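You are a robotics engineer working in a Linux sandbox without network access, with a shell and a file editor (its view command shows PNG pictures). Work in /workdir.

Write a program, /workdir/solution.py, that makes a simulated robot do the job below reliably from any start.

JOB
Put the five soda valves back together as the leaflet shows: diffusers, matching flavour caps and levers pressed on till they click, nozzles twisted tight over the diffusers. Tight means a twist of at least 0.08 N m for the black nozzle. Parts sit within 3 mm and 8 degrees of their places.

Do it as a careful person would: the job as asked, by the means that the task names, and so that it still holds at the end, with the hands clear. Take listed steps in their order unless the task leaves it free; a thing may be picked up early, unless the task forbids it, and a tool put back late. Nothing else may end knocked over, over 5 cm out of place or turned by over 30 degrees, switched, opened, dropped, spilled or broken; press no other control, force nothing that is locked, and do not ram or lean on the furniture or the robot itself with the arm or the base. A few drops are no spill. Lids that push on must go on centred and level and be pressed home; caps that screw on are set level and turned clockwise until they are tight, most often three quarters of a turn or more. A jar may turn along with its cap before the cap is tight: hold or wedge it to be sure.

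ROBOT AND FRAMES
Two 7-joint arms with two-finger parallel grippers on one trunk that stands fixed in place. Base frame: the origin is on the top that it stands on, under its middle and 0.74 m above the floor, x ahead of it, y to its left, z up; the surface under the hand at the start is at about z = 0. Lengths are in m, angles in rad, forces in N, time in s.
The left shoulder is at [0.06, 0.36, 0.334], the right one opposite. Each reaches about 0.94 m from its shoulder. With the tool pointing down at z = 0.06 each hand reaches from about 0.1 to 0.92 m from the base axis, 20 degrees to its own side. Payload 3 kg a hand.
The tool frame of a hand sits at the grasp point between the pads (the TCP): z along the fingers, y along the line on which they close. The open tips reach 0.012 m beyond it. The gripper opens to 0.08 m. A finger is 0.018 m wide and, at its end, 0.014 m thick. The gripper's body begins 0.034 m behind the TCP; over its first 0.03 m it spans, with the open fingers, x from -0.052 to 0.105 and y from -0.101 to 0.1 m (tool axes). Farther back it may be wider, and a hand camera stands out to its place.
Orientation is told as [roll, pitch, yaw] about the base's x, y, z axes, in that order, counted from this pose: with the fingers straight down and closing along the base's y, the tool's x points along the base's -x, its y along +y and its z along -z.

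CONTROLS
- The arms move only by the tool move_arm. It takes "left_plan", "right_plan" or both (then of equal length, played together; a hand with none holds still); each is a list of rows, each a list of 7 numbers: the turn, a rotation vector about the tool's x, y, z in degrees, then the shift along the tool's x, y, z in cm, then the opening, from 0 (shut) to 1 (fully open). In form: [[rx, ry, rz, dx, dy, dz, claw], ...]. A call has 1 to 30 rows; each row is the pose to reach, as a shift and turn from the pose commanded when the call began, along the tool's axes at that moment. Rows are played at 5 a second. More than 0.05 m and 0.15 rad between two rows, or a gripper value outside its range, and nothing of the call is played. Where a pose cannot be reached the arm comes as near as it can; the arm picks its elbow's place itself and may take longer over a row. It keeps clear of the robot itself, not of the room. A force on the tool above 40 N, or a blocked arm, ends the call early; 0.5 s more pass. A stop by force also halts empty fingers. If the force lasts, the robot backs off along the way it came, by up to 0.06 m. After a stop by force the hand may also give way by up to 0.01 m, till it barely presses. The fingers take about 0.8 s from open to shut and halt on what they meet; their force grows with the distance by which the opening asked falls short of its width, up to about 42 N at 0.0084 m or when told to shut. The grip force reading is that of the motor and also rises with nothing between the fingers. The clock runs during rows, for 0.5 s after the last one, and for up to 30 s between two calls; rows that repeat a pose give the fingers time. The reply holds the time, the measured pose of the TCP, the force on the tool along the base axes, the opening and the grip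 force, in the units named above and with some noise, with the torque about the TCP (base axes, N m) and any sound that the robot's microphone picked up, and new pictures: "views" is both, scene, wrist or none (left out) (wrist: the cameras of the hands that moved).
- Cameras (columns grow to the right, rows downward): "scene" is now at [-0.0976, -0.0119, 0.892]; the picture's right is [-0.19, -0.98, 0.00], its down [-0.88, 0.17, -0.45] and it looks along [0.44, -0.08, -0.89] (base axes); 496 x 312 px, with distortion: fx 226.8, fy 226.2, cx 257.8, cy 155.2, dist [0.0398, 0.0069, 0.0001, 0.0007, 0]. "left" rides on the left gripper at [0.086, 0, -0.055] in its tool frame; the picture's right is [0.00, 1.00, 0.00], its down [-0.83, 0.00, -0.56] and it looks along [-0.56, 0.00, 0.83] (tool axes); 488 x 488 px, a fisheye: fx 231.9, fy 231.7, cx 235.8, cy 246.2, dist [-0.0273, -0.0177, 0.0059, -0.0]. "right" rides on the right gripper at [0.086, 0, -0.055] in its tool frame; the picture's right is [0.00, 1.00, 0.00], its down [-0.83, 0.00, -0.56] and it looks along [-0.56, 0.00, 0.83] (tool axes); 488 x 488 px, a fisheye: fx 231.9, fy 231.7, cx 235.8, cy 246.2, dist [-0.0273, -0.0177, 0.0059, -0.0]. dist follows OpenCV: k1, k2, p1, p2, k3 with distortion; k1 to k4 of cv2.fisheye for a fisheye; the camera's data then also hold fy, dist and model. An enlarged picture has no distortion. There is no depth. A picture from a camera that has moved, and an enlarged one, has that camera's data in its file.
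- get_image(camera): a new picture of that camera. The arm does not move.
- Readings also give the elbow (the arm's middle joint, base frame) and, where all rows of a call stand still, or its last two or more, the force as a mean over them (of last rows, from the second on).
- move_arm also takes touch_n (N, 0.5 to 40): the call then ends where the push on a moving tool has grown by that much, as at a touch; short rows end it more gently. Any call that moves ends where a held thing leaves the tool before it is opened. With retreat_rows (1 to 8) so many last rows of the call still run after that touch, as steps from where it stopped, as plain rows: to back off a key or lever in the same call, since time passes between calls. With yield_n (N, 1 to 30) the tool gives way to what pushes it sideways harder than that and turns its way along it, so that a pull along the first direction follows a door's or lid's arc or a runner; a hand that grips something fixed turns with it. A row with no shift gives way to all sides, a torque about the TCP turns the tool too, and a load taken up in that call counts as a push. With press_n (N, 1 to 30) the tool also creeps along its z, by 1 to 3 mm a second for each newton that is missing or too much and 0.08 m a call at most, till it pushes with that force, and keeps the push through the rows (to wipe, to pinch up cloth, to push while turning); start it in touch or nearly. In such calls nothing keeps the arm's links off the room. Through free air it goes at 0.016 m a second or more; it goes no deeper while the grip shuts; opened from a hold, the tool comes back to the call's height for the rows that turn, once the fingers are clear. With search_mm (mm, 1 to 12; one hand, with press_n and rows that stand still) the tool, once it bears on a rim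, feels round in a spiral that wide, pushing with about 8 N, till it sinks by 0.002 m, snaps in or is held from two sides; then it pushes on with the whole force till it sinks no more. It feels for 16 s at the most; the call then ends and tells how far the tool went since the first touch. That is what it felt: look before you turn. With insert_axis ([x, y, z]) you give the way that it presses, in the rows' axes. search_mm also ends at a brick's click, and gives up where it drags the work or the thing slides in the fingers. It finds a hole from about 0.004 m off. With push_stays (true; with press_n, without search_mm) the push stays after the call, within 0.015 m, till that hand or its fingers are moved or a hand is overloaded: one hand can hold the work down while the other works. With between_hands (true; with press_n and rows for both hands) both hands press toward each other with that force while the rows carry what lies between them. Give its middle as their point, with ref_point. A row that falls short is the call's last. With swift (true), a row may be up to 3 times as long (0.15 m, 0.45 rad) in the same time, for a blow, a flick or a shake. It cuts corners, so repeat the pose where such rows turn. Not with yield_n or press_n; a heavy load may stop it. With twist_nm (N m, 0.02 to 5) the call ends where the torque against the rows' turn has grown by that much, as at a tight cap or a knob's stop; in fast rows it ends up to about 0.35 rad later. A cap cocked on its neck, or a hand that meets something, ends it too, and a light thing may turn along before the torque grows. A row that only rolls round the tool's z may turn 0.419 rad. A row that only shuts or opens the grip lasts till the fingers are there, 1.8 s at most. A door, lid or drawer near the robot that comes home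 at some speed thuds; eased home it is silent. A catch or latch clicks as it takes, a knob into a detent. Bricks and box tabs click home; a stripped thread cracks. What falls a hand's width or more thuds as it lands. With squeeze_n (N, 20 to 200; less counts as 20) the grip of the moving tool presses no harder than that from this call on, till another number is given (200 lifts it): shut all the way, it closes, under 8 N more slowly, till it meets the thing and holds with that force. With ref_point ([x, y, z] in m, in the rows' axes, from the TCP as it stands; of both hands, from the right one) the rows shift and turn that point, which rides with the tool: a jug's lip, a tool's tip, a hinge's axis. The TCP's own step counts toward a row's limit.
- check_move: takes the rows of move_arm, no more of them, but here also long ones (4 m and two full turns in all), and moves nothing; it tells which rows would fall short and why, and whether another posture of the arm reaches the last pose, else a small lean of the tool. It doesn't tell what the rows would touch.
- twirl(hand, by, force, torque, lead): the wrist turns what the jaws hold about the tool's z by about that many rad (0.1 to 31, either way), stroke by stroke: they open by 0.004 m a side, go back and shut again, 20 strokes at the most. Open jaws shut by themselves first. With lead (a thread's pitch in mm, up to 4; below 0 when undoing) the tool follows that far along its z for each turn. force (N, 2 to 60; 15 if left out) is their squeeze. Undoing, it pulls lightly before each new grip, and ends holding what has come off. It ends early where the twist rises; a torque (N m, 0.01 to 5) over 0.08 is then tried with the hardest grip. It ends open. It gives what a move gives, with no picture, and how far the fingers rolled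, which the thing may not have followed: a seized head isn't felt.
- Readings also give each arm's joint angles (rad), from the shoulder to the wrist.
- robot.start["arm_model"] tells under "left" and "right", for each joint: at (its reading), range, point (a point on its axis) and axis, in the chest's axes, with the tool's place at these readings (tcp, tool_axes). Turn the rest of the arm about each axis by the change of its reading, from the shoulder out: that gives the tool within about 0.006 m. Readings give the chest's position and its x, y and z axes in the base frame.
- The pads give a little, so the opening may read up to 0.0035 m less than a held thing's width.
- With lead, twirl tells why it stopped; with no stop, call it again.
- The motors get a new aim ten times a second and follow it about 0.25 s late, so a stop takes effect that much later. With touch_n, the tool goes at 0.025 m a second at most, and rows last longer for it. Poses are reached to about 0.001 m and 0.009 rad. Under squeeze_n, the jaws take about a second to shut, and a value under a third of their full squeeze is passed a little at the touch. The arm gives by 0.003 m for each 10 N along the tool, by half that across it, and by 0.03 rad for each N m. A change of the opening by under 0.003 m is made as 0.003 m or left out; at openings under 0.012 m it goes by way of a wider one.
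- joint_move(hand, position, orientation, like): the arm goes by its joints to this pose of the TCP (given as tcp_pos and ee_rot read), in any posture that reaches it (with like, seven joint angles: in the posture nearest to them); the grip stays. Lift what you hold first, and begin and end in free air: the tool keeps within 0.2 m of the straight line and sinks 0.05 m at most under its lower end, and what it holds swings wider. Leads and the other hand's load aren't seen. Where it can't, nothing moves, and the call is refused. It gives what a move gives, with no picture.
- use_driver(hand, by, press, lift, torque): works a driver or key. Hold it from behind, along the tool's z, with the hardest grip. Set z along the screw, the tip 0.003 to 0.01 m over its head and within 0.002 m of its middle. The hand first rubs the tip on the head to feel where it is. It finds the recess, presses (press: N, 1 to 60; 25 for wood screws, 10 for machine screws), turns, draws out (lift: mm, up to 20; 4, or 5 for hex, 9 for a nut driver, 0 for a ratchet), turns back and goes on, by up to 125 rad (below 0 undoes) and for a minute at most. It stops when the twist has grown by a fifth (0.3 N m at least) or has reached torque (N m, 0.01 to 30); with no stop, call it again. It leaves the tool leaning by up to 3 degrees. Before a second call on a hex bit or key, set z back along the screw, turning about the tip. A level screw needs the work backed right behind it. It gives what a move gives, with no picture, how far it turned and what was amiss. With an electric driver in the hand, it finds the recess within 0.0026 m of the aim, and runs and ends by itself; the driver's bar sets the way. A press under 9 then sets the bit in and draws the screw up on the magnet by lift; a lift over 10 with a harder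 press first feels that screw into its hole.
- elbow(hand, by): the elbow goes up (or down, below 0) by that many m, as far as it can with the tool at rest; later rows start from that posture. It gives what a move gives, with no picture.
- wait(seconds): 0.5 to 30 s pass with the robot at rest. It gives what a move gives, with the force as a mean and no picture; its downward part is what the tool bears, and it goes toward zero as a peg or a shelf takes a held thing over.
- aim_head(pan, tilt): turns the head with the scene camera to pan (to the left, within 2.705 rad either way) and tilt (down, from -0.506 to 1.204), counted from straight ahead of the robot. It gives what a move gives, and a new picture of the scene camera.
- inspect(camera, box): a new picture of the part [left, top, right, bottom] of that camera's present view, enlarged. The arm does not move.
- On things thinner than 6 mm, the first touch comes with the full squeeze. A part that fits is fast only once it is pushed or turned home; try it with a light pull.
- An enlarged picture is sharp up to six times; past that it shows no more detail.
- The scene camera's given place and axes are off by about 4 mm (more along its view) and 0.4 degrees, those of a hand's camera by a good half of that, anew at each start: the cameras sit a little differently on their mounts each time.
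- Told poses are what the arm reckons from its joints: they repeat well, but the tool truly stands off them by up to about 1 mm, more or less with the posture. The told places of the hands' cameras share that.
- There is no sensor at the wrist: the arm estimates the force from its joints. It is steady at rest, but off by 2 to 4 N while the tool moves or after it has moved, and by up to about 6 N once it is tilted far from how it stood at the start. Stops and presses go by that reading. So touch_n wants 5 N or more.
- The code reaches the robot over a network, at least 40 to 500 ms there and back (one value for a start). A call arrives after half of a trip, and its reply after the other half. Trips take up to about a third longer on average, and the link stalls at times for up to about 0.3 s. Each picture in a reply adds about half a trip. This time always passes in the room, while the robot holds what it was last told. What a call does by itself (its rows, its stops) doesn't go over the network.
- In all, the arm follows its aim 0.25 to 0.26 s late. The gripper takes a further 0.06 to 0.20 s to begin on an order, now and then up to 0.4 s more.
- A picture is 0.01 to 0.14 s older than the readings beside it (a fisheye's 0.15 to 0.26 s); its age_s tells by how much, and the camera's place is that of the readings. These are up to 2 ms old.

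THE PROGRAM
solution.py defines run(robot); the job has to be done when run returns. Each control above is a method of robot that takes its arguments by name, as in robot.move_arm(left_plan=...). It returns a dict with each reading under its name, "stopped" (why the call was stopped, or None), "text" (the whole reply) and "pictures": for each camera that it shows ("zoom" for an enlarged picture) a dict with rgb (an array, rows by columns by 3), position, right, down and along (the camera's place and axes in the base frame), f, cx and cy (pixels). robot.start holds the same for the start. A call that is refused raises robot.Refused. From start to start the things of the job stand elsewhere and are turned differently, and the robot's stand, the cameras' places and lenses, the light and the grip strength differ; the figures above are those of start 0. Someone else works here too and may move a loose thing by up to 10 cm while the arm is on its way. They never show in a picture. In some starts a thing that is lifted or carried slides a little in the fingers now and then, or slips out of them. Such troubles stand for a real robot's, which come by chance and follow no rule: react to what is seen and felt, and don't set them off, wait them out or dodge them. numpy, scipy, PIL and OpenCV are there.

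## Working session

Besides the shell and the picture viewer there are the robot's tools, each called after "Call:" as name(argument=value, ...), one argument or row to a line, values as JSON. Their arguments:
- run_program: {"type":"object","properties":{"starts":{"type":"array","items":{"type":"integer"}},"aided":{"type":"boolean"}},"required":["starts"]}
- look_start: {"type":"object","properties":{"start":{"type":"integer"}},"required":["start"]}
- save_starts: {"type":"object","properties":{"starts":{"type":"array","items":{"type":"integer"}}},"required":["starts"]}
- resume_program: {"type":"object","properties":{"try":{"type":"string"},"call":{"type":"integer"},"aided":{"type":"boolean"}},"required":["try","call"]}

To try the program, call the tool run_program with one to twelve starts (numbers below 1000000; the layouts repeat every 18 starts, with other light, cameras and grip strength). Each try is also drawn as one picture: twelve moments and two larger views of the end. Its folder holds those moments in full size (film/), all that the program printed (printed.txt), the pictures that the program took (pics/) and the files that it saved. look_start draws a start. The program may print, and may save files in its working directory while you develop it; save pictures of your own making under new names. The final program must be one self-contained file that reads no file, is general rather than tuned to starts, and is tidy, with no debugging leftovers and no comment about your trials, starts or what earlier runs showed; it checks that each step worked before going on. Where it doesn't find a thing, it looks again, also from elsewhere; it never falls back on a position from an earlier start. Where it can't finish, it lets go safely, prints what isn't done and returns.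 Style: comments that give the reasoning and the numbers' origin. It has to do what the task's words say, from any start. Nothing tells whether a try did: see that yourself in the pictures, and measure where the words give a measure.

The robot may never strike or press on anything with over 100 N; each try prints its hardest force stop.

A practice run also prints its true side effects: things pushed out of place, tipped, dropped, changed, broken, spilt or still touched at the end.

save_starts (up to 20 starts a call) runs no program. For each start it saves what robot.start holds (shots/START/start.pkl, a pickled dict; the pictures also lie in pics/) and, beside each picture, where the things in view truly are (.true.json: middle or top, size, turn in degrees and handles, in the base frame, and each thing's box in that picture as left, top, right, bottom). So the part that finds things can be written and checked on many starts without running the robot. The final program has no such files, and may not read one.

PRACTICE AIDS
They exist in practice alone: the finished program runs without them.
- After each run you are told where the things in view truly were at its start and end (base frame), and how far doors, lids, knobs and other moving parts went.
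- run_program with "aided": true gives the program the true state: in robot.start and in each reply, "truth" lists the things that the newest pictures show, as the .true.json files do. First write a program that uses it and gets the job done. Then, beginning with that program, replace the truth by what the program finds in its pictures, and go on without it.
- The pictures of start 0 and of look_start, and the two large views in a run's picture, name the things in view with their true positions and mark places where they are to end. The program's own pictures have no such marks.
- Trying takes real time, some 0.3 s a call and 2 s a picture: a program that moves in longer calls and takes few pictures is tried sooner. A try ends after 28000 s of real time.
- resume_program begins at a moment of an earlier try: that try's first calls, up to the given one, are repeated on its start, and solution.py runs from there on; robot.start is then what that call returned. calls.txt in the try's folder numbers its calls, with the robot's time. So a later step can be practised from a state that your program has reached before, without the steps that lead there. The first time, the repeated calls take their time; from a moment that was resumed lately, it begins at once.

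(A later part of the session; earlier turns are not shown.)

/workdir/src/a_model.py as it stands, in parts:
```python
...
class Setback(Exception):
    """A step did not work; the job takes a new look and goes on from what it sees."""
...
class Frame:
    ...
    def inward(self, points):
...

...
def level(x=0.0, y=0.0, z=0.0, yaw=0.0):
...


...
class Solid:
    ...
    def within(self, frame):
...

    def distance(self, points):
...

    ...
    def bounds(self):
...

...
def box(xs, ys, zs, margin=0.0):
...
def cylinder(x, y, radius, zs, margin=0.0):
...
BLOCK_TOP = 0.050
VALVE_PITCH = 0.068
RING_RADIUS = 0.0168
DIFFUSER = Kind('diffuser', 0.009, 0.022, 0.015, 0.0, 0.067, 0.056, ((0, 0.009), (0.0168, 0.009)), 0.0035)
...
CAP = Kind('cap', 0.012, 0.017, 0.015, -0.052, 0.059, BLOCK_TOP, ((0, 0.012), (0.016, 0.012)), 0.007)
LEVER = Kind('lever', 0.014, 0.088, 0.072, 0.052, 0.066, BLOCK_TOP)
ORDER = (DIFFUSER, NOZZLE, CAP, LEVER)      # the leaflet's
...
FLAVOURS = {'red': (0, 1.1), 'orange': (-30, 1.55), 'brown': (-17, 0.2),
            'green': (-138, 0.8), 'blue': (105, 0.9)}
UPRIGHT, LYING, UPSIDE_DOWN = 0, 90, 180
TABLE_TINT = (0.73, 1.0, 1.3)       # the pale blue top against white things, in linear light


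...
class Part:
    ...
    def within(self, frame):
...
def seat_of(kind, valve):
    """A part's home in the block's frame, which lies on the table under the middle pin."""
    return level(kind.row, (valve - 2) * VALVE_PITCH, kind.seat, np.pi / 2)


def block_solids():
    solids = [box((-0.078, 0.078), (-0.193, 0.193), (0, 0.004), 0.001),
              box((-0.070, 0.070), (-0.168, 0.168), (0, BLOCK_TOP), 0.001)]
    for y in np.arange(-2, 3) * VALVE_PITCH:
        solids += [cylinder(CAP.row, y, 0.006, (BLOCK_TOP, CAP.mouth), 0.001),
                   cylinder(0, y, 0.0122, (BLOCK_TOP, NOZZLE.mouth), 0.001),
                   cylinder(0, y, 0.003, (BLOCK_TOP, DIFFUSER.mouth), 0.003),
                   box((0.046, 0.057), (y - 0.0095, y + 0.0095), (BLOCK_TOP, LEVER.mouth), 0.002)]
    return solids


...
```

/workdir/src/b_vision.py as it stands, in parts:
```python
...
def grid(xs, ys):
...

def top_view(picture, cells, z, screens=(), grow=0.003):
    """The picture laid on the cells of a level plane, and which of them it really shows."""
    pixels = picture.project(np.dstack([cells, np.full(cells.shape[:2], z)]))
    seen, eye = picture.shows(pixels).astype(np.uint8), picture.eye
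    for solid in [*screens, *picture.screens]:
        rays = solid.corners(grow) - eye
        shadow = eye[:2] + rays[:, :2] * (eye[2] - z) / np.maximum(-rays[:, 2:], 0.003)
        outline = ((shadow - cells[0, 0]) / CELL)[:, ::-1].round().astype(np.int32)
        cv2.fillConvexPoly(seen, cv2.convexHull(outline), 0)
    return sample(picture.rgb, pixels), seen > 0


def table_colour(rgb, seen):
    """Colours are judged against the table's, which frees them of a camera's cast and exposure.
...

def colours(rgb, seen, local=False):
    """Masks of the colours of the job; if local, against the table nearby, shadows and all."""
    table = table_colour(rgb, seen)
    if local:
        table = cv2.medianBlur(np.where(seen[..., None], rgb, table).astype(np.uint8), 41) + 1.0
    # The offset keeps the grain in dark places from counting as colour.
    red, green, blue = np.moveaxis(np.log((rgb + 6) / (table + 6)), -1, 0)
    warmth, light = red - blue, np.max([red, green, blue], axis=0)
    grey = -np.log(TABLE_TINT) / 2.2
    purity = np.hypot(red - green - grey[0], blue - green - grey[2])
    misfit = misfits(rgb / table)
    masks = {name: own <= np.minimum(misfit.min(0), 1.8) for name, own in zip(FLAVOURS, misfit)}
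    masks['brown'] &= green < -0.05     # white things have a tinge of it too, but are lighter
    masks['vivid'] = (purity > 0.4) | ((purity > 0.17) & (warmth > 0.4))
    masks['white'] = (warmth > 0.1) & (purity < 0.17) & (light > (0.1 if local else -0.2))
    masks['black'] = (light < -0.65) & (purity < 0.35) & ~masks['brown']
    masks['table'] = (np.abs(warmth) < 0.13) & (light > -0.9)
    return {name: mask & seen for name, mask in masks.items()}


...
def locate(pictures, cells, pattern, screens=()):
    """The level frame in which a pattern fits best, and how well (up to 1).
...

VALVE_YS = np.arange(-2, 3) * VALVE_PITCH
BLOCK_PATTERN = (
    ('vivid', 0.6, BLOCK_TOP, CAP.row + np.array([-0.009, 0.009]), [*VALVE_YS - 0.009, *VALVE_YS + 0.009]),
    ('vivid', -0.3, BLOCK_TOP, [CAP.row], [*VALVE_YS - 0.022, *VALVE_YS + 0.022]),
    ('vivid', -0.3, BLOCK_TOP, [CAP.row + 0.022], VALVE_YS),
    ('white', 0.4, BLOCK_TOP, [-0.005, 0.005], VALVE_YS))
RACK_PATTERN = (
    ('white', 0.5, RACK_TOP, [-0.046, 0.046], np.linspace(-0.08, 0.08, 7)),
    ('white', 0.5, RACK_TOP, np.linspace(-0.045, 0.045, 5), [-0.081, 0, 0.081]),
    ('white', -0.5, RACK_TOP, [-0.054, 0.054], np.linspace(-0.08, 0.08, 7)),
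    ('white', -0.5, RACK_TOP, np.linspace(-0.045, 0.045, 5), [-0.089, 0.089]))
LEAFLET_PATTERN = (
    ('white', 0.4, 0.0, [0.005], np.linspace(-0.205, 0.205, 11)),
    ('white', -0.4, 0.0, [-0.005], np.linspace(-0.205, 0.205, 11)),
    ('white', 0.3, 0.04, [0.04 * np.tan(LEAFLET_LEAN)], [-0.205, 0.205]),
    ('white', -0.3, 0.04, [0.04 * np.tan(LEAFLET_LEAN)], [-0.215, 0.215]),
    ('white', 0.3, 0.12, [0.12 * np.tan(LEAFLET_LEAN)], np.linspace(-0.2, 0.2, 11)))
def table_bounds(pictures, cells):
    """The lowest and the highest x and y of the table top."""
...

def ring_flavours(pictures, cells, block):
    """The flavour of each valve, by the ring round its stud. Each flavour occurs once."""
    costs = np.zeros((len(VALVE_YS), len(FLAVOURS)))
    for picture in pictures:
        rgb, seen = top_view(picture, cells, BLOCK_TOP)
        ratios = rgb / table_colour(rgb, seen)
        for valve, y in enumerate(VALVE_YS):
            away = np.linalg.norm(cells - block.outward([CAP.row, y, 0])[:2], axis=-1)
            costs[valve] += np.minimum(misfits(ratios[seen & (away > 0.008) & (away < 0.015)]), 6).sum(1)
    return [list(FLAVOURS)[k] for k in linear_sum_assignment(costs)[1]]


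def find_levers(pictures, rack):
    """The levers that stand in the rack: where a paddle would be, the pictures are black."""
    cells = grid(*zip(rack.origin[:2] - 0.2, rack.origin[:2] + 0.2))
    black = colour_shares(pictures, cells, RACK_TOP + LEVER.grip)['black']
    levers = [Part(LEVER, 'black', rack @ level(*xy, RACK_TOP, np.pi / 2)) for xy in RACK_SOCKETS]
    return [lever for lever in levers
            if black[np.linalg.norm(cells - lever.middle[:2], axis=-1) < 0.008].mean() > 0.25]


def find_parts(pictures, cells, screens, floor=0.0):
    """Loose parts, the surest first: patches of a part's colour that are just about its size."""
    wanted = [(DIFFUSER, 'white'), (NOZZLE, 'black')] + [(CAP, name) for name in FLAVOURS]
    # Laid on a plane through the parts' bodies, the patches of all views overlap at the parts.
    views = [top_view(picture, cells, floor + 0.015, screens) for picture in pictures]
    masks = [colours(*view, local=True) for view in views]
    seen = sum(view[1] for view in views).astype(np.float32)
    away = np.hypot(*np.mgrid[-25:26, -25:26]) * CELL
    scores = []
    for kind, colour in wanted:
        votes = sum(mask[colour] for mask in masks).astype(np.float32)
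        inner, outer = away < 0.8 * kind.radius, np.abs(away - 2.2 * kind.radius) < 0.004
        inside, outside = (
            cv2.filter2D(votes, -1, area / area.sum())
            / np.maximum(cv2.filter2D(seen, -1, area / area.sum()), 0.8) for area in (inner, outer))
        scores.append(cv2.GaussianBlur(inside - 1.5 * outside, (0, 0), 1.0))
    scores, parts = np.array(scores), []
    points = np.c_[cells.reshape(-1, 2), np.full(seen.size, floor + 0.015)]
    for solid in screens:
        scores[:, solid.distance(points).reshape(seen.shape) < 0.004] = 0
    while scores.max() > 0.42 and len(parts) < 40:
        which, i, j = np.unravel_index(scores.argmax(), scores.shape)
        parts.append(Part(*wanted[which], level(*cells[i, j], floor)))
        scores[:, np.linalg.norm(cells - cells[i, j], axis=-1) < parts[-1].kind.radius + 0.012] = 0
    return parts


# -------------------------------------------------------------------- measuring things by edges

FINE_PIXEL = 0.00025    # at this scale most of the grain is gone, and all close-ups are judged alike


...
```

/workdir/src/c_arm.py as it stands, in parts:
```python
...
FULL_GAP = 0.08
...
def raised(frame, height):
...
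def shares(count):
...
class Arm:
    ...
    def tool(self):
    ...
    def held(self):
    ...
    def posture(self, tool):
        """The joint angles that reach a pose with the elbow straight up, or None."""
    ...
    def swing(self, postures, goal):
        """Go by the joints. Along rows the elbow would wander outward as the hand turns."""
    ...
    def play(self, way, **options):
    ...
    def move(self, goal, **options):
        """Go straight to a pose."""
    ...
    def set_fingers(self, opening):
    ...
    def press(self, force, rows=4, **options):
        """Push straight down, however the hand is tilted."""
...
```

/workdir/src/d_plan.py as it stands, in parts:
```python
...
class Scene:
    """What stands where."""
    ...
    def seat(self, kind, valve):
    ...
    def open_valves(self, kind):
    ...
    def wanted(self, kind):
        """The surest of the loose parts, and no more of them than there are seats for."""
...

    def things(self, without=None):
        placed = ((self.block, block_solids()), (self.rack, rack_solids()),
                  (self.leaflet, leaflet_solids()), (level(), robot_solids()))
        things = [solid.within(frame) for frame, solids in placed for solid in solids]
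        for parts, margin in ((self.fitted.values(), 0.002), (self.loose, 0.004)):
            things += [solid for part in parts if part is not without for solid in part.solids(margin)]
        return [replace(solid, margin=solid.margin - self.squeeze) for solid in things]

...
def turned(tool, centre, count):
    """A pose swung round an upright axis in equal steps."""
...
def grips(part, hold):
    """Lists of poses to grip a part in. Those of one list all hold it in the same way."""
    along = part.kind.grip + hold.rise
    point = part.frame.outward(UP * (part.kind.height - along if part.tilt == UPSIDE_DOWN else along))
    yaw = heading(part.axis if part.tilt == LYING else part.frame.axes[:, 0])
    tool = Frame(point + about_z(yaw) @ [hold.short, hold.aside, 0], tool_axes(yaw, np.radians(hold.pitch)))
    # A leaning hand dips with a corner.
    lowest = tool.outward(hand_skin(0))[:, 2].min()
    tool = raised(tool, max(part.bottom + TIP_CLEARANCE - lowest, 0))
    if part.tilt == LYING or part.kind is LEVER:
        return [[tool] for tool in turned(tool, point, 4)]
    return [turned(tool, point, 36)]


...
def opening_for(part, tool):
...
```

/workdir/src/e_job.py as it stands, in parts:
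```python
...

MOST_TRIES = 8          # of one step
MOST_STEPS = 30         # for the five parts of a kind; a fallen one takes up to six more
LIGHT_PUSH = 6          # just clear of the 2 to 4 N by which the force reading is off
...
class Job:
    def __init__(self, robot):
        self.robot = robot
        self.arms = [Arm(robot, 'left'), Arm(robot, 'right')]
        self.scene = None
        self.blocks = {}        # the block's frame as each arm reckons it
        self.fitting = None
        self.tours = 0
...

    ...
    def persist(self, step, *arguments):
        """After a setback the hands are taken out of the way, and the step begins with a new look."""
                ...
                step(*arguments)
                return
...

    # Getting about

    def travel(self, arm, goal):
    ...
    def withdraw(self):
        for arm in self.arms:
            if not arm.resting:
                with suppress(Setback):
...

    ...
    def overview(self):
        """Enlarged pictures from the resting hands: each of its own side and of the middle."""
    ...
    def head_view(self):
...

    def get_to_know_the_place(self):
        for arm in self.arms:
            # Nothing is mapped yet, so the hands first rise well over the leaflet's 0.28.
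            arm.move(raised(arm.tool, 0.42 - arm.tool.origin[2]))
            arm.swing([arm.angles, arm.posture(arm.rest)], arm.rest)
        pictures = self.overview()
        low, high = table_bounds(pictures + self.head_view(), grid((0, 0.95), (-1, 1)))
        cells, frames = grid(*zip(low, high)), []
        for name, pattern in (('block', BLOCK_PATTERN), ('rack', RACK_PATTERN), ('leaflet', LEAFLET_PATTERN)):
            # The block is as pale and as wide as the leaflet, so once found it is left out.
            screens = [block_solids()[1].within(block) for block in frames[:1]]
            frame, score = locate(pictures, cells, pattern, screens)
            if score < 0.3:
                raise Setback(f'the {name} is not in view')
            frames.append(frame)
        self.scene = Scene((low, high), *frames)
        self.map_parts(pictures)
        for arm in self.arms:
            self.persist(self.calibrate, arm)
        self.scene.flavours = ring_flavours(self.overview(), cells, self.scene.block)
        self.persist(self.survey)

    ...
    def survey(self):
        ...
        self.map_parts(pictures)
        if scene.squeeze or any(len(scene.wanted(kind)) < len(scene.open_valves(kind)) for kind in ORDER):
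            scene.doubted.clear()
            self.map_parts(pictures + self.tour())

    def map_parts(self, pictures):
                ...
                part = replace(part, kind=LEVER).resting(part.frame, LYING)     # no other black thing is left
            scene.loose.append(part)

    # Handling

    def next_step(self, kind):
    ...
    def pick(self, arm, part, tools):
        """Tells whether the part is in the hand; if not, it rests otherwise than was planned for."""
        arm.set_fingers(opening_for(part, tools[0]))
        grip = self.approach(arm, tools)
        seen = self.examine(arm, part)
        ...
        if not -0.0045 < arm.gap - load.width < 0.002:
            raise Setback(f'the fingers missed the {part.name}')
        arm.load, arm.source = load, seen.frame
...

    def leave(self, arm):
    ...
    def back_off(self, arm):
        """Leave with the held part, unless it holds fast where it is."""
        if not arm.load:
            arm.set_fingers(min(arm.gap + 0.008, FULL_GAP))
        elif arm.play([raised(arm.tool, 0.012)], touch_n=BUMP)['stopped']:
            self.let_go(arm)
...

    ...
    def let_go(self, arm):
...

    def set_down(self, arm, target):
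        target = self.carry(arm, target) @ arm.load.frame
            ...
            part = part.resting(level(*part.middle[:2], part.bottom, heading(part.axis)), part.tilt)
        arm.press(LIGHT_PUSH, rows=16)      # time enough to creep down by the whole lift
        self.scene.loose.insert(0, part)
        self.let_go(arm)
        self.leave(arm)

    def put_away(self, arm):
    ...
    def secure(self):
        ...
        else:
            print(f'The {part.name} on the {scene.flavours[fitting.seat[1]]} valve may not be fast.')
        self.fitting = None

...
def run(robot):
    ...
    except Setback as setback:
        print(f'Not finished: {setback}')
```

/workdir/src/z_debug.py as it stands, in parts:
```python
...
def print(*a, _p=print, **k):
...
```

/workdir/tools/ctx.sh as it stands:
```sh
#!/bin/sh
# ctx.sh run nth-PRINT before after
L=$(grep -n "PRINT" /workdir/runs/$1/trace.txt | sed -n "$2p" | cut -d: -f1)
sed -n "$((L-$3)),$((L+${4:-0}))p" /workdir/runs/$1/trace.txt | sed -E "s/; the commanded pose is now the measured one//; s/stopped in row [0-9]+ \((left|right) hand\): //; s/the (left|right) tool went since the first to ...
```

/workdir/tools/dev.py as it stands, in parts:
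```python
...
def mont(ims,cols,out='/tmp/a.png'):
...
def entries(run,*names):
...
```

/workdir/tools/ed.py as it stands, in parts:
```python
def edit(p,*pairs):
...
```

```bash
cd /workdir; W=230 tools/ctx.sh 027_start0 6 14 14; echo; W=330 tools/ctx.sh 027_start2 5 12 40 | grep -v "^\[[0-9 s]*\] \. " 
```

```text
[532 997s] . move_ r  [0.3097 -0.3599 0.6205] [0.004 0.386 -0.002] [2.2 2.0 2.6] 0.0437 j3 0.0  
[533 999s] . joint r  [0.4293 0.0039 0.4034] [0.253 0.497 0.227] [1.7 1.4 3.1] 0.0437 j3 0.127  
[534 1001s] . joint r  [0.1818 0.2485 0.0749] [0.001 0.701 -0.176] [3.4 0.5 2.5] 0.0437 j3 0.028  
[537 1002s] fit_resting black nozzle [0.1645 0.2483 0.0215] sup 0.50 moved [ 4.5 -3.7  0. ] axis [0. 0. 1.] vs truth [10.5 -3.7  4.5] tilt 90 black nozzle 0.2s
[537 1002s] fit_fallen black nozzle [0.1547 0.2516 0.017 ] sup 0.90 moved [-5.3 -0.4 -4.5] axis [-0.87 -0.48  0.  ] vs truth [ 0.7 -0.4 -0. ] tilt 90 black nozzle 4.6s
[537 1002s] plan black nozzle [0.1547 0.2516] right valve None to [0.2385 0.212  0.017 ] grips 1 pitch 48 cost 19.93 28.1s
[538 1021s] . move_ r  [0.1821 0.2484 0.075] [0.002 0.701 -0.174] [3.5 0.4 2.7] 0.0597 j3 0.028  
[539 1022s] . joint r  [0.1656 0.2641 0.0834] [0.096 0.833 -0.539] [3.9 0.4 1.5] 0.0597 j3 0.019  
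[540 1024s] . joint r  [0.1701 0.2308 0.0715] [0.0 0.836 -1.066] [1.3 1.0 1.3] 0.0597 j3 0.049  
[543 1025s] fit_resting black nozzle [0.1546 0.2509 0.017 ] sup 0.93 moved [-0.1 -0.7  0. ] axis [-0.88 -0.48  0.  ] vs truth [ 0.6 -1.1 -0. ] tilt 90 black nozzle 0.8s
[543 1025s] fit_fallen black nozzle [0.1546 0.2509 0.017 ] sup 0.93 moved [-0.1 -0.7  0. ] axis [-0.88 -0.48  0.  ] vs truth [ 0.6 -1.1 -0. ] tilt 90 black nozzle 6.7s
[545 1030s] . move_ r  [0.1574 0.2524 0.047] [0.0 0.841 -1.07] [1.8 -0.3 1.9] 0.0597 j3 0.065  
[546 1032s] . move_ r {'touch_n': 12} [0.1576 0.2525 0.0187] [0.002 0.841 -1.068] [2.6 -0.9 2.6] 0.0597 j3 0.065  
[547 1033s] . move_ r  [0.1577 0.2523 0.0185] [-0.002 0.836 -1.067] [0.5 -0.3 1.1] 0.0333 j3 0.066  
[547 1033s] PRINT Looking again: the fingers missed the black nozzle
[548 1034s] . move_ r  [0.1578 0.2523 0.0184] [-0.002 0.836 -1.067] [0.9 -0.2 1.4] 0.0413 j3 0.066  
[549 1036s] . move_ r  [0.1706 0.2295 0.0718] [-0.002 0.836 -1.067] [1.1 -0.2 1.2] 0.0413 j3 0.042  
[550 1037s] . joint r  [0.1705 0.2297 0.0717] [-0.002 0.836 -1.067] [1.1 -0.1 1.2] 0.0413 j3 0.042  
[551 1038s] . joint r  [0.334 0.2015 0.3418] [0.84 0.778 0.11] [2.8 1.6 2.6] 0.0413 j3 0.024  
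[552 1040s] . joint r  [0.4106 -0.0525 0.5019] [0.589 0.379 0.333] [0.6 -0.9 2.6] 0.0413 j3 0.0  
[553 1042s] . joint r  [0.3094 -0.3595 0.6204] [0.002 0.382 -0.005] [0.9 2.1 -0.7] 0.0413 j3 0.0  
[555 1044s] . move_ l  [0.3099 0.3603 0.6201] [0.002 0.381 0.002] [0.9 2.2 -1.6] 0.08 j3 -0.002  
[558 1045s] . move_ r  [0.3095 -0.3595 0.6203] [-0.002 0.386 -0.002] [-0.1 1.1 -0.5] 0.08 j3 0.0  
[560 1045s] locate [ 0.456 -0.464  0. ] -0.026 0.64 1.0s
[560 1045s] find_levers [array([ 0.428 -0.403]) array([ 0.426 -0.463]) array([ 0.424 -0.523]) array([ 0.487 -0.435]) array([ 0.485 -0.495])] 0.1s
[560 1045s] find_parts ['blue cap [ 0.344 -0.352]' 'red cap [ 0.364 -0.474]' 'green cap [ 0.248 -0.218]' 'orange cap [ 0.514 -0.32 ]' 'brown cap [ 0.272 -0.47 ]' 'black nozzle [ 0.728 -0.316]' 'black nozzle [ 0.776 -0.318]' 'white
[560 1045s] plan None 109.6s
[560 1045s] PRINT Looking again: no nozzle is in view and in reach
[564 1045s] locate [ 0.456 -0.464  0. ] -0.026 0.64 0.8s

[328 467s] locate [ 0.406 -0.214  0. ] 0.026 0.62 0.9s
[328 467s] find_levers [array([ 0.374 -0.155]) array([ 0.376 -0.215]) array([ 0.378 -0.275]) array([ 0.435 -0.183]) array([ 0.437 -0.243])] 0.1s
[328 467s] find_parts ['blue cap [ 0.126 -0.218]' 'black nozzle [0.522 0.562]' 'red cap [0.444 0.056]' 'orange cap [ 0.414 -0.348]' 'green cap [ 0.288 -0.234]' 'black nozzle [0.086 0.244]' 'brown cap [ 0.436 -0.044]' 'black nozzle [0.384 0.404]' 'black nozzle [0.442 0.324]' 'black nozzle [0.56  0.754]'] 5.9s
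[328 467s] plan black nozzle [0.086 0.244] left valve None to [0.26  0.622 0. ] grips 1 pitch 56 cost 7.97 8.5s
[333 481s] CHECK left hand would fall short: row 2 (row 2: the arm would meet the robot's body; short by 0.029 m and 0.0 rad; another posture of the arm reaches the last pose)
[333 481s] PRINT Looking again: the left arm does not get there
[344 490s] locate [ 0.406 -0.214  0. ] 0.026 0.61 1.5s
[344 490s] find_levers [array([ 0.374 -0.155]) array([ 0.376 -0.215]) array([ 0.378 -0.275]) array([ 0.435 -0.183]) array([ 0.437 -0.243])] 0.2s
[344 490s] find_parts ['blue cap [ 0.126 -0.218]' 'black nozzle [0.522 0.562]' 'red cap [0.444 0.056]' 'green cap [ 0.288 -0.234]' 'orange cap [ 0.414 -0.348]' 'black nozzle [0.086 0.244]' 'brown cap [ 0.436 -0.044]' 'black nozzle [0.382 0.404]' 'black nozzle [0.44  0.324]' 'black nozzle [0.556 0.754]'] 4.1s
[344 490s] plan black nozzle [0.086 0.244] left valve None to [0.26  0.622 0. ] grips 1 pitch 56 cost 10.34 12.4s
[349 505s] CHECK left hand would fall short: row 1 2 (row 1: the arm would meet the robot's body; short by 0.006 m and 0.0 rad; another posture of the arm reaches the last pose)
[349 505s] PRINT Looking again: the left arm does not get there
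[359 514s] locate [ 0.406 -0.214  0. ] 0.026 0.62 1.6s
[359 514s] find_levers [array([ 0.374 -0.155]) array([ 0.376 -0.215]) array([ 0.378 -0.275]) array([ 0.435 -0.183]) array([ 0.437 -0.243])] 0.1s
[359 514s] find_parts ['blue cap [ 0.126 -0.218]' 'black nozzle [0.522 0.562]' 'red cap [0.446 0.056]' 'orange cap [ 0.414 -0.348]' 'green cap [ 0.288 -0.234]' 'black nozzle [0.086 0.244]' 'brown cap [ 0.436 -0.044]' 'black nozzle [0.384 0.404]' 'black nozzle [0.44  0.324]' 'black nozzle [0.56  0.754]'] 4.0s
[359 514s] plan black nozzle [0.086 0.244] left valve None to [0.26  0.622 0. ] grips 1 pitch 60 cost 10.85 16.5s
[365 532s] fit_resting black nozzle [0.0858 0.2449 0.0215] sup 0.49 moved [-0.2  0.9  0. ] axis [0. 0. 1.] vs truth [-1.2  2.9 -0.5] tilt 180 black nozzle 0.2s
[365 532s] fit_fallen black nozzle [0.0874 0.2435 0.0215] sup 0.63 moved [ 1.4 -0.5  0. ] axis [ 0. -0. -1.] vs truth [ 0.4  1.5 -0.5] tilt 180 black nozzle 7.0s
[365 532s] plan black nozzle [0.0874 0.2435] right valve None to [ 0.5785 -0.338 0.017 ] grips 1 pitch 56 cost 25.58 9.0s
[374 557s] CHECK right hand would fall short: row 1 2 (row 1: the arm would meet the robot's body; short by 0.004 m and 0.0 rad; another posture of the arm reaches the last pose)
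[374 557s] PRINT Looking again: the right arm does not get there
```

```bash
cd /workdir; cat tools/dev.py | head -70; cat tools/ed.py; for s in 1 11 28; do echo == $s; grep -E "PRINT|DROPPED" runs/027_start$s/trace.txt | cut -c1-100 | awk '!/slipped/' | tail -12; ls runs/027_start$s/pics | tail -3; done
```

```text
import sys,pickle,glob,time,os
sys.path.insert(0,'/workdir/tools')
for f in sorted(glob.glob('/workdir/src/[a-y]_*.py')): exec(compile(open(f).read(),f,'exec'))
def toolframe(r,h): return Frame(np.array(r[h+'_tcp_pos']),Rotation.from_euler('xyz',r[h+'_ee_rot']).as_matrix()@np.diag([-1.,1,-1]))
def overlay(pic,part,text='',size=360,screens=()):
    e=part.edges(pic.eye,[*screens,*pic.screens]); px=pic.project(part.frame.outward(e[:,:3]))
    if not len(px): px=pic.project(part.middle[None])
    c=(px.max(0)+px.min(0))/2; w=max(np.ptp(px,axis=0).max()*0.85,30); s=size/2/w
    im=cv2.warpAffine(np.ascontiguousarray(pic.data['rgb'][...,::-1]),np.array([[s,0,size/2-s*c[0]],[0,s,size/2-s*c[1]]]),(size,size),flags=cv2.INTER_CUBIC)
    im=(255*(im/255.)**0.7).astype(np.uint8)
    for p in (px-c)*s+size/2: cv2.circle(im,(int(round(p[0])),int(round(p[1]))),1,(0,0,255) if part.colour not in('red','orange') else (0,255,0),-1)
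    for k,t in enumerate(text.split('\n')): cv2.putText(im,t,(2,12+13*k),0,0.42,(0,255,255))
    return im
def mont(ims,cols,out='/tmp/a.png'):
    H=max(i.shape[0] for i in ims);W=max(i.shape[1] for i in ims); M=np.zeros((-(-len(ims)//cols)*H,cols*W,3),np.uint8)
    for k,i in enumerate(ims): M[k//cols*H:k//cols*H+i.shape[0],k%cols*W:k%cols*W+i.shape[1]]=i
    cv2.imwrite(out,M)
def thaw(x):
    if isinstance(x,tuple) and x and isinstance(x[0],str) and x[0].startswith('@'):
        k=x[0][1:]
        if k=='Picture':
            d=dict(x[1]); d['rgb']=cv2.imdecode(d['rgb'],1); return Picture(d,x[2],thaw(x[3]))
        if k=='Kind': return globals()[x[1].upper()]
        if k=='grid': return grid(*zip(x[1],x[2]+CELL/2))
        if k=='Scene':
            s=Scene.__new__(Scene); vars(s).update(thaw(x[1])); return s
        return globals()[k](*map(thaw,x[1:]))
    if isinstance(x,dict): return {thaw(k):thaw(v) for k,v in x.items()}
    if isinstance(x,(list,tuple)): return type(x)(thaw(v) for v in x)
    return x
def entries(run,*names):
    for name,n,a,r,truth in pickle.load(open(sorted(glob.glob(f'/workdir/runs/{run}*/log.pkl'),key=len)[0],'rb')):
        if name in names: yield name,n,thaw(a),thaw(r),truth
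np.set_printoptions(precision=4,suppress=True,linewidth=200)
def edit(p,*pairs):
    p='/workdir/src/'+p; s=open(p).read()
    for a,b in zip(pairs[::2],pairs[1::2]):
        if isinstance(a,tuple):   # from marker up to (not including) marker
            assert s.count(a[0])==1,(s.count(a[0]),a[0]); i=s.index(a[0]); j=s.index(a[1],i+1) if a[1] else len(s); s=s[:i]+b+s[j:]
        else:
            assert s.count(a)==1,(s.count(a),a); s=s.replace(a,b)
    open(p,'w').write(s)
== 1
[433 860s] DROPPED nozzle [0.3311 0.0313 0.133 ]
[479 943s] DROPPED nozzle [ 0.1876 -0.0374  0.1429]
[593 1208s] PRINT Looking again: the black nozzle is not where it was
[659 1342s] PRINT Looking again: no nozzle is in view and in reach
[690 1388s] PRINT Looking again: no nozzle is in view and in reach
[714 1427s] PRINT Looking again: no nozzle is in view and in reach
[735 1476s] PRINT Looking again: no nozzle is in view and in reach
[758 1513s] PRINT Looking again: no nozzle is in view and in reach
[782 1551s] PRINT Looking again: no nozzle is in view and in reach
[803 1606s] PRINT Looking again: no nozzle is in view and in reach
[823 1644s] PRINT Not finished: no nozzle is in view and in reach
[823 1644s] PRINT calls 823 clock 1644.5 real 2043
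878_zoom.png
881_zoom.json
881_zoom.png
== 11
[663 1467s] DROPPED nozzle [0.3313 0.2325 0.1323]
[712 1560s] DROPPED nozzle [0.4762 0.0673 0.1426]
[949 2196s] PRINT Looking again: no nozzle is in view and in reach
[1052 2470s] PRINT Looking again: no nozzle is in view and in reach
[1089 2549s] PRINT Looking again: no nozzle is in view and in reach
[1117 2610s] PRINT Looking again: no nozzle is in view and in reach
[1143 2669s] PRINT Looking again: no nozzle is in view and in reach
[1168 2703s] PRINT Looking again: no nozzle is in view and in reach
[1196 2763s] PRINT Looking again: no nozzle is in view and in reach
[1223 2825s] PRINT Looking again: no nozzle is in view and in reach
[1248 2883s] PRINT Not finished: no nozzle is in view and in reach
[1248 2883s] PRINT calls 1248 clock 2883.0 real 4034
982_zoom.png
995_zoom.json
995_zoom.png
== 28
[342 609s] DROPPED nozzle [ 0.332  -0.0395  0.1327]
[390 697s] DROPPED nozzle [0.511  0.1982 0.1433]
[547 1084s] PRINT Looking again: the black nozzle is not where it was
[749 1522s] PRINT Looking again: no nozzle is in view and in reach
[785 1576s] PRINT Looking again: no nozzle is in view and in reach
[808 1617s] PRINT Looking again: no nozzle is in view and in reach
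[833 1657s] PRINT Looking again: no nozzle is in view and in reach
[861 1701s] PRINT Looking again: no nozzle is in view and in reach
[887 1746s] PRINT Looking again: no nozzle is in view and in reach
[912 1788s] PRINT Looking again: no nozzle is in view and in reach
[940 1858s] PRINT Not finished: no nozzle is in view and in reach
[940 1858s] PRINT calls 940 clock 1857.6 real 1955
996_zoom.png
999_zoom.json
999_zoom.png
```

```bash
cd /workdir; cat > /tmp/onblock.py <<'E'
exec(open('/workdir/tools/dev.py').read())
ims=[]; D={}
for run in ('027_start1/','027_start11/','027_start28/','027_start2/','027_start0/'):
    E=[e for e in entries(run[:-1] ,'find_parts','plan')]
    k=max(i for i,e in enumerate(E) if e[0]=='find_parts' and len(e[2][0])>4 and i+1<len(E) and E[i+1][0]=='plan')
    pics=E[k][2][0]; scene=E[k+1][2][0]; D[run]=(pics,scene,E[k][4])
    b=scene.block.origin
    cells=grid((b[0]-.1,b[0]+.1),(b[1]-.22,b[1]+.22))
    views=[top_view(p,cells,BLOCK_TOP+0.015) for p in pics]
    views=sorted(views,key=lambda v:-v[1].mean())[:3]
    for rgb,seen in views: ims.append(cv2.resize((rgb*seen[...,None]).astype(np.uint8)[::-1,::-1,::-1],None,fx=2,fy=2))
mont(ims,3)
E
python /tmp/onblock.py
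```

```text
(no output)
```

View /tmp/a.png

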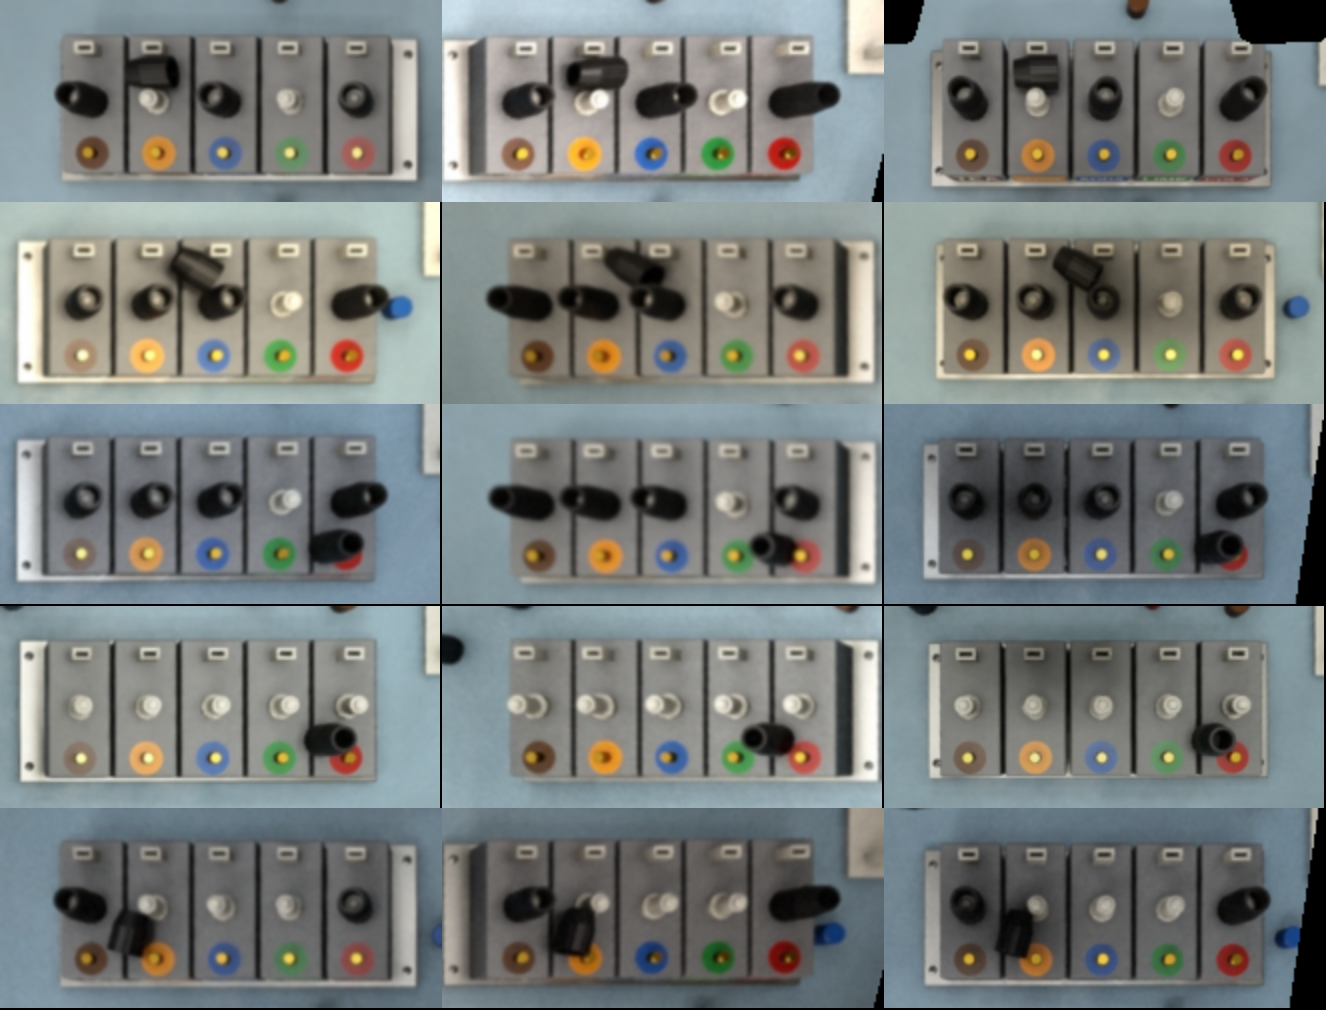

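```bash
cd /workdir/tools && python3 - <<'E'
from ed import edit
edit('a_model.py',
"TABLE_TINT = (0.73, 1.0, 1.3)       # the pale blue top against white things, in linear light\n",
"TABLE_TINT = (0.73, 1.0, 1.3)       # the pale blue top against white things, in linear light\n"
"BLOCK_SHADE = (0.94, 0.79, 0.74)    # the grey block against the table, as the pictures have it\n",
"        solids += [cylinder(CAP.row, y, 0.006, (BLOCK_TOP, CAP.mouth), 0.001),\n",
"        solids += [cylinder(CAP.row, y, 0.006, (BLOCK_TOP, CAP.mouth), 0.001),\n")
edit('b_vision.py',
('def colours(rgb, seen, local=False):','    # The offset keeps'),
'''def colours(rgb, seen, ground=None):
    """Masks of the colours of the job. Given the ground's shade against the table, they are
    judged against the ground nearby, shadows and all."""
    table = table_colour(rgb, seen)
    if ground:
        nearby = cv2.medianBlur(np.where(seen[..., None], rgb, table * ground).astype(np.uint8), 41)
        table = (nearby + 1.0) / ground
''',
"(0.1 if local else -0.2)","(0.1 if ground else -0.2)",
"def find_parts(pictures, cells, screens, floor=0.0):","def find_parts(pictures, cells, screens, floor=0.0, ground=1.0):",
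"colours(*view, local=True)","colours(*view, ground)",
'''

# -------------------------------------------------------------------- measuring things by edges
''','''

def find_strays(pictures, block, screens):
    """Parts that have fallen onto the block. Its rings would pass for caps, so they are hidden."""
    rings = [cylinder(CAP.row, y, RING_RADIUS, (BLOCK_TOP, BLOCK_TOP)).within(block) for y in VALVE_YS]
    screens = rings + [solid for solid in screens if solid.bounds[1][2] > BLOCK_TOP + 0.001]
    parts = find_parts(pictures, grid_round(block), screens, BLOCK_TOP, BLOCK_SHADE)
    return [part for part in parts if BLOCK_BODY.within(block).distance([part.frame.origin])[0] < 0.001]


# -------------------------------------------------------------------- measuring things by edges
''',
'''def top_view(picture''','''def grid_round(frame):
    return grid(*zip(frame.origin[:2] - 0.2, frame.origin[:2] + 0.2))


def top_view(picture''',
"    cells = grid(*zip(rack.origin[:2] - 0.2, rack.origin[:2] + 0.2))\n","    cells = grid_round(rack)\n")
edit('a_model.py',
'''    solids = [box((-0.078, 0.078), (-0.193, 0.193), (0, 0.004), 0.001),
              box((-0.070, 0.070), (-0.168, 0.168), (0, BLOCK_TOP), 0.001)]
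    for y in np.arange(-2, 3) * VALVE_PITCH:
''','''    solids = [box((-0.078, 0.078), (-0.193, 0.193), (0, 0.004), 0.001), BLOCK_BODY]
    for y in VALVE_YS:
''',
"VALVE_PITCH = 0.068\n","BLOCK_BODY = box((-0.070, 0.070), (-0.168, 0.168), (0, BLOCK_TOP), 0.001)\nVALVE_YS = np.arange(-2, 3) * 0.068\n",
"(valve - 2) * VALVE_PITCH","VALVE_YS[valve]")
edit('b_vision.py',"VALVE_YS = np.arange(-2, 3) * VALVE_PITCH\n","")
edit('e_job.py',"block_solids()[1].within(block)","BLOCK_BODY.within(block)")
E
cd /workdir; grep -n VALVE_PITCH src/*.py tools/*.py; cat >> /tmp/onblock.py <<'E'
for run,(pics,scene,truth) in D.items():
    for P in (pics,pics[:4]):
        t=time.time(); f=find_strays(P,scene.block,scene.things()); print(run,len(P),[(p.name,p.middle) for p in f],'%.1f'%(time.time()-t))
    print('   truth',[(np.round(t['centre'],3),t['tilt']) for t in truth if 'nozzle' in t['name'] and t['centre'][2]>0.05 and abs(scene.block.inward(t['centre'])[0])>0.01])
E
python /tmp/onblock.py
```

```text
027_start1/ 8 [('black nozzle', array([ 0.3785, -0.0649,  0.0715])), ('brown cap', array([0.2945, 0.0131, 0.0585])), ('brown cap', array([ 0.2945, -0.0609,  0.0585])), ('brown cap', array([0.4185, 0.0191, 0.0585])), ('black nozzle', array([ 0.4065, -0.0569,  0.0715]))] 0.5
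027_start1/ 4 [('brown cap', array([0.2965, 0.0171, 0.0585])), ('black nozzle', array([ 0.3925, -0.0609,  0.0715])), ('brown cap', array([ 0.3005, -0.2729,  0.0585])), ('brown cap', array([0.4185, 0.0191, 0.0585])), ('brown cap', array([ 0.2945, -0.0629,  0.0585])), ('white diffuser', array([ 0.3145, -0.0089,  0.061 ])), ('white diffuser', array([0.3265, 0.0351, 0.061 ]))] 0.3
   truth [(array([ 0.391, -0.062,  0.067]), 90)]
027_start11/ 9 [('black nozzle', array([0.4008, 0.0984, 0.0715])), ('brown cap', array([ 0.3008, -0.0736,  0.0585])), ('brown cap', array([0.3048, 0.2144, 0.0585]))] 0.4
027_start11/ 4 [('black nozzle', array([0.3988, 0.0964, 0.0715])), ('brown cap', array([ 0.2988, -0.0756,  0.0585])), ('brown cap', array([0.3008, 0.2144, 0.0585])), ('brown cap', array([0.2968, 0.1324, 0.0585]))] 0.3
   truth [(array([0.399, 0.096, 0.066]), 90)]
027_start28/ 10 [('black nozzle', array([ 0.3191, -0.0458,  0.0715])), ('brown cap', array([ 0.3011, -0.0738,  0.0585])), ('brown cap', array([0.3031, 0.2122, 0.0585]))] 0.4
027_start28/ 4 [('black nozzle', array([ 0.3191, -0.0438,  0.0715])), ('brown cap', array([ 0.3011, -0.0758,  0.0585])), ('brown cap', array([0.3011, 0.2142, 0.0585]))] 0.3
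   truth [(array([ 0.319, -0.044,  0.072]), 0)]
027_start2/ 10 [('brown cap', array([ 0.254 , -0.0279,  0.0585])), ('black nozzle', array([0.28  , 0.0121, 0.0715])), ('brown cap', array([0.254 , 0.2641, 0.0585])), ('brown cap', array([ 0.368 , -0.0299,  0.0585]))] 0.4
027_start2/ 4 [('black nozzle', array([0.28  , 0.0141, 0.0715])), ('brown cap', array([ 0.25  , -0.0279,  0.0585])), ('brown cap', array([0.254 , 0.2621, 0.0585])), ('brown cap', array([ 0.368 , -0.0299,  0.0585]))] 0.3
   truth [(array([0.281, 0.01 , 0.072]), 0)]
027_start0/ 8 [('black nozzle', array([ 0.3313, -0.0382,  0.0715])), ('brown cap', array([0.3013, 0.0178, 0.0585])), ('black nozzle', array([ 0.3593, -0.0502,  0.0715])), ('brown cap', array([ 0.2973, -0.0622,  0.0585])), ('brown cap', array([0.4193, 0.0198, 0.0585]))] 0.4
027_start0/ 4 [('brown cap', array([0.2973, 0.0178, 0.0585])), ('black nozzle', array([ 0.3453, -0.0382,  0.0715])), ('brown cap', array([0.4213, 0.0198, 0.0585])), ('brown cap', array([ 0.3013, -0.2722,  0.0585])), ('brown cap', array([ 0.2973, -0.0622,  0.0585]))] 0.3
   truth [(array([ 0.337, -0.041,  0.066]), 90), (array([ 0.308, -0.33 ,  0.614]), 102)]
```

```bash
cd /workdir/tools && python3 - <<'E'
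from ed import edit
edit('b_vision.py',
('def find_strays(','\n\n# -------------------------------------------------------------------- measuring'),
'''def find_strays(pictures, block, screens):
    """Parts that have fallen onto the block. The table round it is hidden, and so are its rings,
    which would pass for caps."""
    top = level(z=BLOCK_TOP)
    tile = replace(BLOCK_BODY, frame=top, half=BLOCK_BODY.half * [1, 1, 0])
    covers = [tile.within(level(*2 * tile.half[:2] * step))
              for step in itertools.product((-1, 0, 1), repeat=2) if any(step)]
    covers += [cylinder(CAP.row, y, RING_RADIUS, (0, 0)).within(top) for y in VALVE_YS]
    screens = [solid for solid in screens if solid.bounds[1][2] > BLOCK_TOP + 0.001]
    screens += [cover.within(block) for cover in covers]
    return find_parts(pictures, grid_round(block), screens, BLOCK_TOP, BLOCK_SHADE)
''')
E
cd /workdir; python /tmp/onblock.py | sed 's/array//g'
```

```text
027_start1/ 8 [('black nozzle', ([ 0.3785, -0.0649,  0.0715]))] 0.4
027_start1/ 4 [('black nozzle', ([ 0.3905, -0.0609,  0.0715]))] 0.3
   truth [(([ 0.391, -0.062,  0.067]), 90)]
027_start11/ 9 [('black nozzle', ([0.4008, 0.0964, 0.0715]))] 0.4
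027_start11/ 4 [('black nozzle', ([0.3988, 0.0964, 0.0715]))] 0.3
   truth [(([0.399, 0.096, 0.066]), 90)]
027_start28/ 10 [('black nozzle', ([ 0.3211, -0.0438,  0.0715]))] 0.5
027_start28/ 4 [('black nozzle', ([ 0.3191, -0.0438,  0.0715]))] 0.3
   truth [(([ 0.319, -0.044,  0.072]), 0)]
027_start2/ 10 [('black nozzle', ([0.28  , 0.0101, 0.0715]))] 0.4
027_start2/ 4 [('black nozzle', ([0.28  , 0.0141, 0.0715]))] 0.3
   truth [(([0.281, 0.01 , 0.072]), 0)]
027_start0/ 8 [('black nozzle', ([ 0.3453, -0.0402,  0.0715]))] 0.4
027_start0/ 4 [('black nozzle', ([ 0.3453, -0.0382,  0.0715]))] 0.3
   truth [(([ 0.337, -0.041,  0.066]), 90), (([ 0.308, -0.33 ,  0.614]), 102)]
```

```bash
cd /workdir/tools && python3 - <<'E'
from ed import edit
edit('d_plan.py',
'''    if part.tilt == LYING or part.kind is LEVER:
        return [[tool] for tool in turned(tool, point, 4)]
''','''    if part.tilt == LYING or part.kind is LEVER:
        # End to end, the pads take hold above the axis, lest one of them slip into the bore.
        return [[raised(tool, k % 2 * 0.6 * part.kind.bore)] for k, tool in enumerate(turned(tool, point, 4))]
''',
'''    def things(self, without=None):''','''    def lacks_parts(self):
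        return any(len(self.wanted(kind)) < len(self.open_valves(kind)) for kind in ORDER)

    def things(self, without=None):''')
edit('e_job.py',
"MOST_TRIES = 8          # of one step","MOST_TRIES = 12         # of one step",
"        if scene.squeeze or any(len(scene.wanted(kind)) < len(scene.open_valves(kind)) for kind in ORDER):\n",
"        if scene.squeeze or scene.lacks_parts():\n",
'''            scene.loose.append(part)
''','''            scene.loose.append(part)
        if scene.lacks_parts():
            scene.loose += find_strays(pictures, scene.block, scene.things())
''',
'''        arm.set_fingers(opening_for(part, tools[0]))
        grip = self.approach''','''        opening = opening_for(part, tools[0])
        arm.set_fingers(opening)
        grip = self.approach''',
'''            raise Setback(f'the fingers missed''','''            arm.set_fingers(opening)
            raise Setback(f'the fingers missed''',
'''        if not arm.load:
            arm.set_fingers(min(arm.gap + 0.008, FULL_GAP))
        elif arm.play(''','''        if arm.load and arm.play(''',
'''    # Getting about
''','''    def give_up(self):
        """Leave the hands empty and clear, and tell what is left to do."""
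        if not self.scene:
            print('Not done: any of the valves.')
            return
        with suppress(Setback):
            self.withdraw()
        for arm in self.arms:
            with suppress(Setback):
                if arm.load:
                    self.lower_and_let_go(arm)
        for kind in ORDER:
            for valve in self.scene.open_valves(kind):
                print(f'Not done: the {kind.name} of the {self.scene.flavours[valve]} valve.')
        if self.fitting:
            self.report_doubt()

    def report_doubt(self):
        kind, valve = self.fitting.seat
        print(f'Not sure: the {kind.name} of the {self.scene.flavours[valve]} valve may not be fast.')

    # Getting about
''',
"            print(f'The {part.name} on the {scene.flavours[fitting.seat[1]]} valve may not be fast.')\n","            self.report_doubt()\n",
'''        arm.press(LIGHT_PUSH, rows=16)      # time enough to creep down by the whole lift
        self.scene.loose.insert(0, part)
        self.let_go(arm)
        self.leave(arm)
''','''        self.lower_and_let_go(arm)
        self.scene.loose.insert(0, part)
''',
'''    def set_down(self, arm, target):''','''    def lower_and_let_go(self, arm):
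        for _ in shares(arm.held.bottom / 0.04):
            arm.press(LIGHT_PUSH, rows=16)      # at 0.016 a second, that creeps down by 0.05
        self.let_go(arm)
        self.leave(arm)

    def set_down(self, arm, target):''',
('    def get_to_know_the_place(self):','        for arm in self.arms:\n            self.persist(self.calibrate'),
'''    def get_to_know_the_place(self):
        for arm in self.arms:
            # Nothing is mapped yet, so the hands first rise well over the leaflet's 0.28.
            arm.move(raised(arm.tool, 0.42 - arm.tool.origin[2]))
        pictures = []
        for ahead, inward in ((0, 0), (0.12, 0), (0.06, 0.12)):
            for arm in self.arms:
                lookout = level(ahead, -arm.side * inward) @ arm.rest
                arm.swing([arm.angles, arm.posture(lookout)], lookout)
            pictures += self.overview()
            try:
                self.scene = Scene(*find_furniture(pictures, self.head_view()))
                break
            except Setback as setback:
                print(f'Looking again: {setback}')
        else:
            raise Setback('the work place is not as expected')
        self.map_parts(pictures)
''',
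"ring_flavours(self.overview(), cells, self.scene.block)","ring_flavours(self.overview(), self.scene.block)",
'''        print(f'Not finished: {setback}')
''','''        print(f'Giving up: {setback}')
        job.give_up()
''')
edit('b_vision.py',
'''def ring_flavours(pictures, cells, block):
    """The flavour of each valve, by the ring round its stud. Each flavour occurs once."""
    costs = np.zeros((len(VALVE_YS), len(FLAVOURS)))
''','''def find_furniture(pictures, head_pictures):
    """The table's bounds and the frames of block, rack and leaflet."""
    table = table_bounds(pictures + head_pictures, grid((0, 0.95), (-1, 1)))
    frames = []
    for name, pattern in (('block', BLOCK_PATTERN), ('rack', RACK_PATTERN), ('leaflet', LEAFLET_PATTERN)):
        # The block is as pale and as wide as the leaflet, so once found it is left out.
        screens = [BLOCK_BODY.within(block) for block in frames[:1]]
        frame, score = locate(pictures, grid(*zip(*table)), pattern, screens)
        if score < 0.3:
            raise Setback(f'the {name} is not in view')
        frames.append(frame)
    return table, *frames


def ring_flavours(pictures, block):
    """The flavour of each valve, by the ring round its stud. Each flavour occurs once."""
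    cells, costs = grid_round(block), np.zeros((len(VALVE_YS), len(FLAVOURS)))
''')
E
cd /workdir; sed -i 's/^        self.scene = None$/        self.scene = None/' src/e_job.py; tools/build.sh; cp -r src /tmp/src_028
```

```text
1889 solution.py
```

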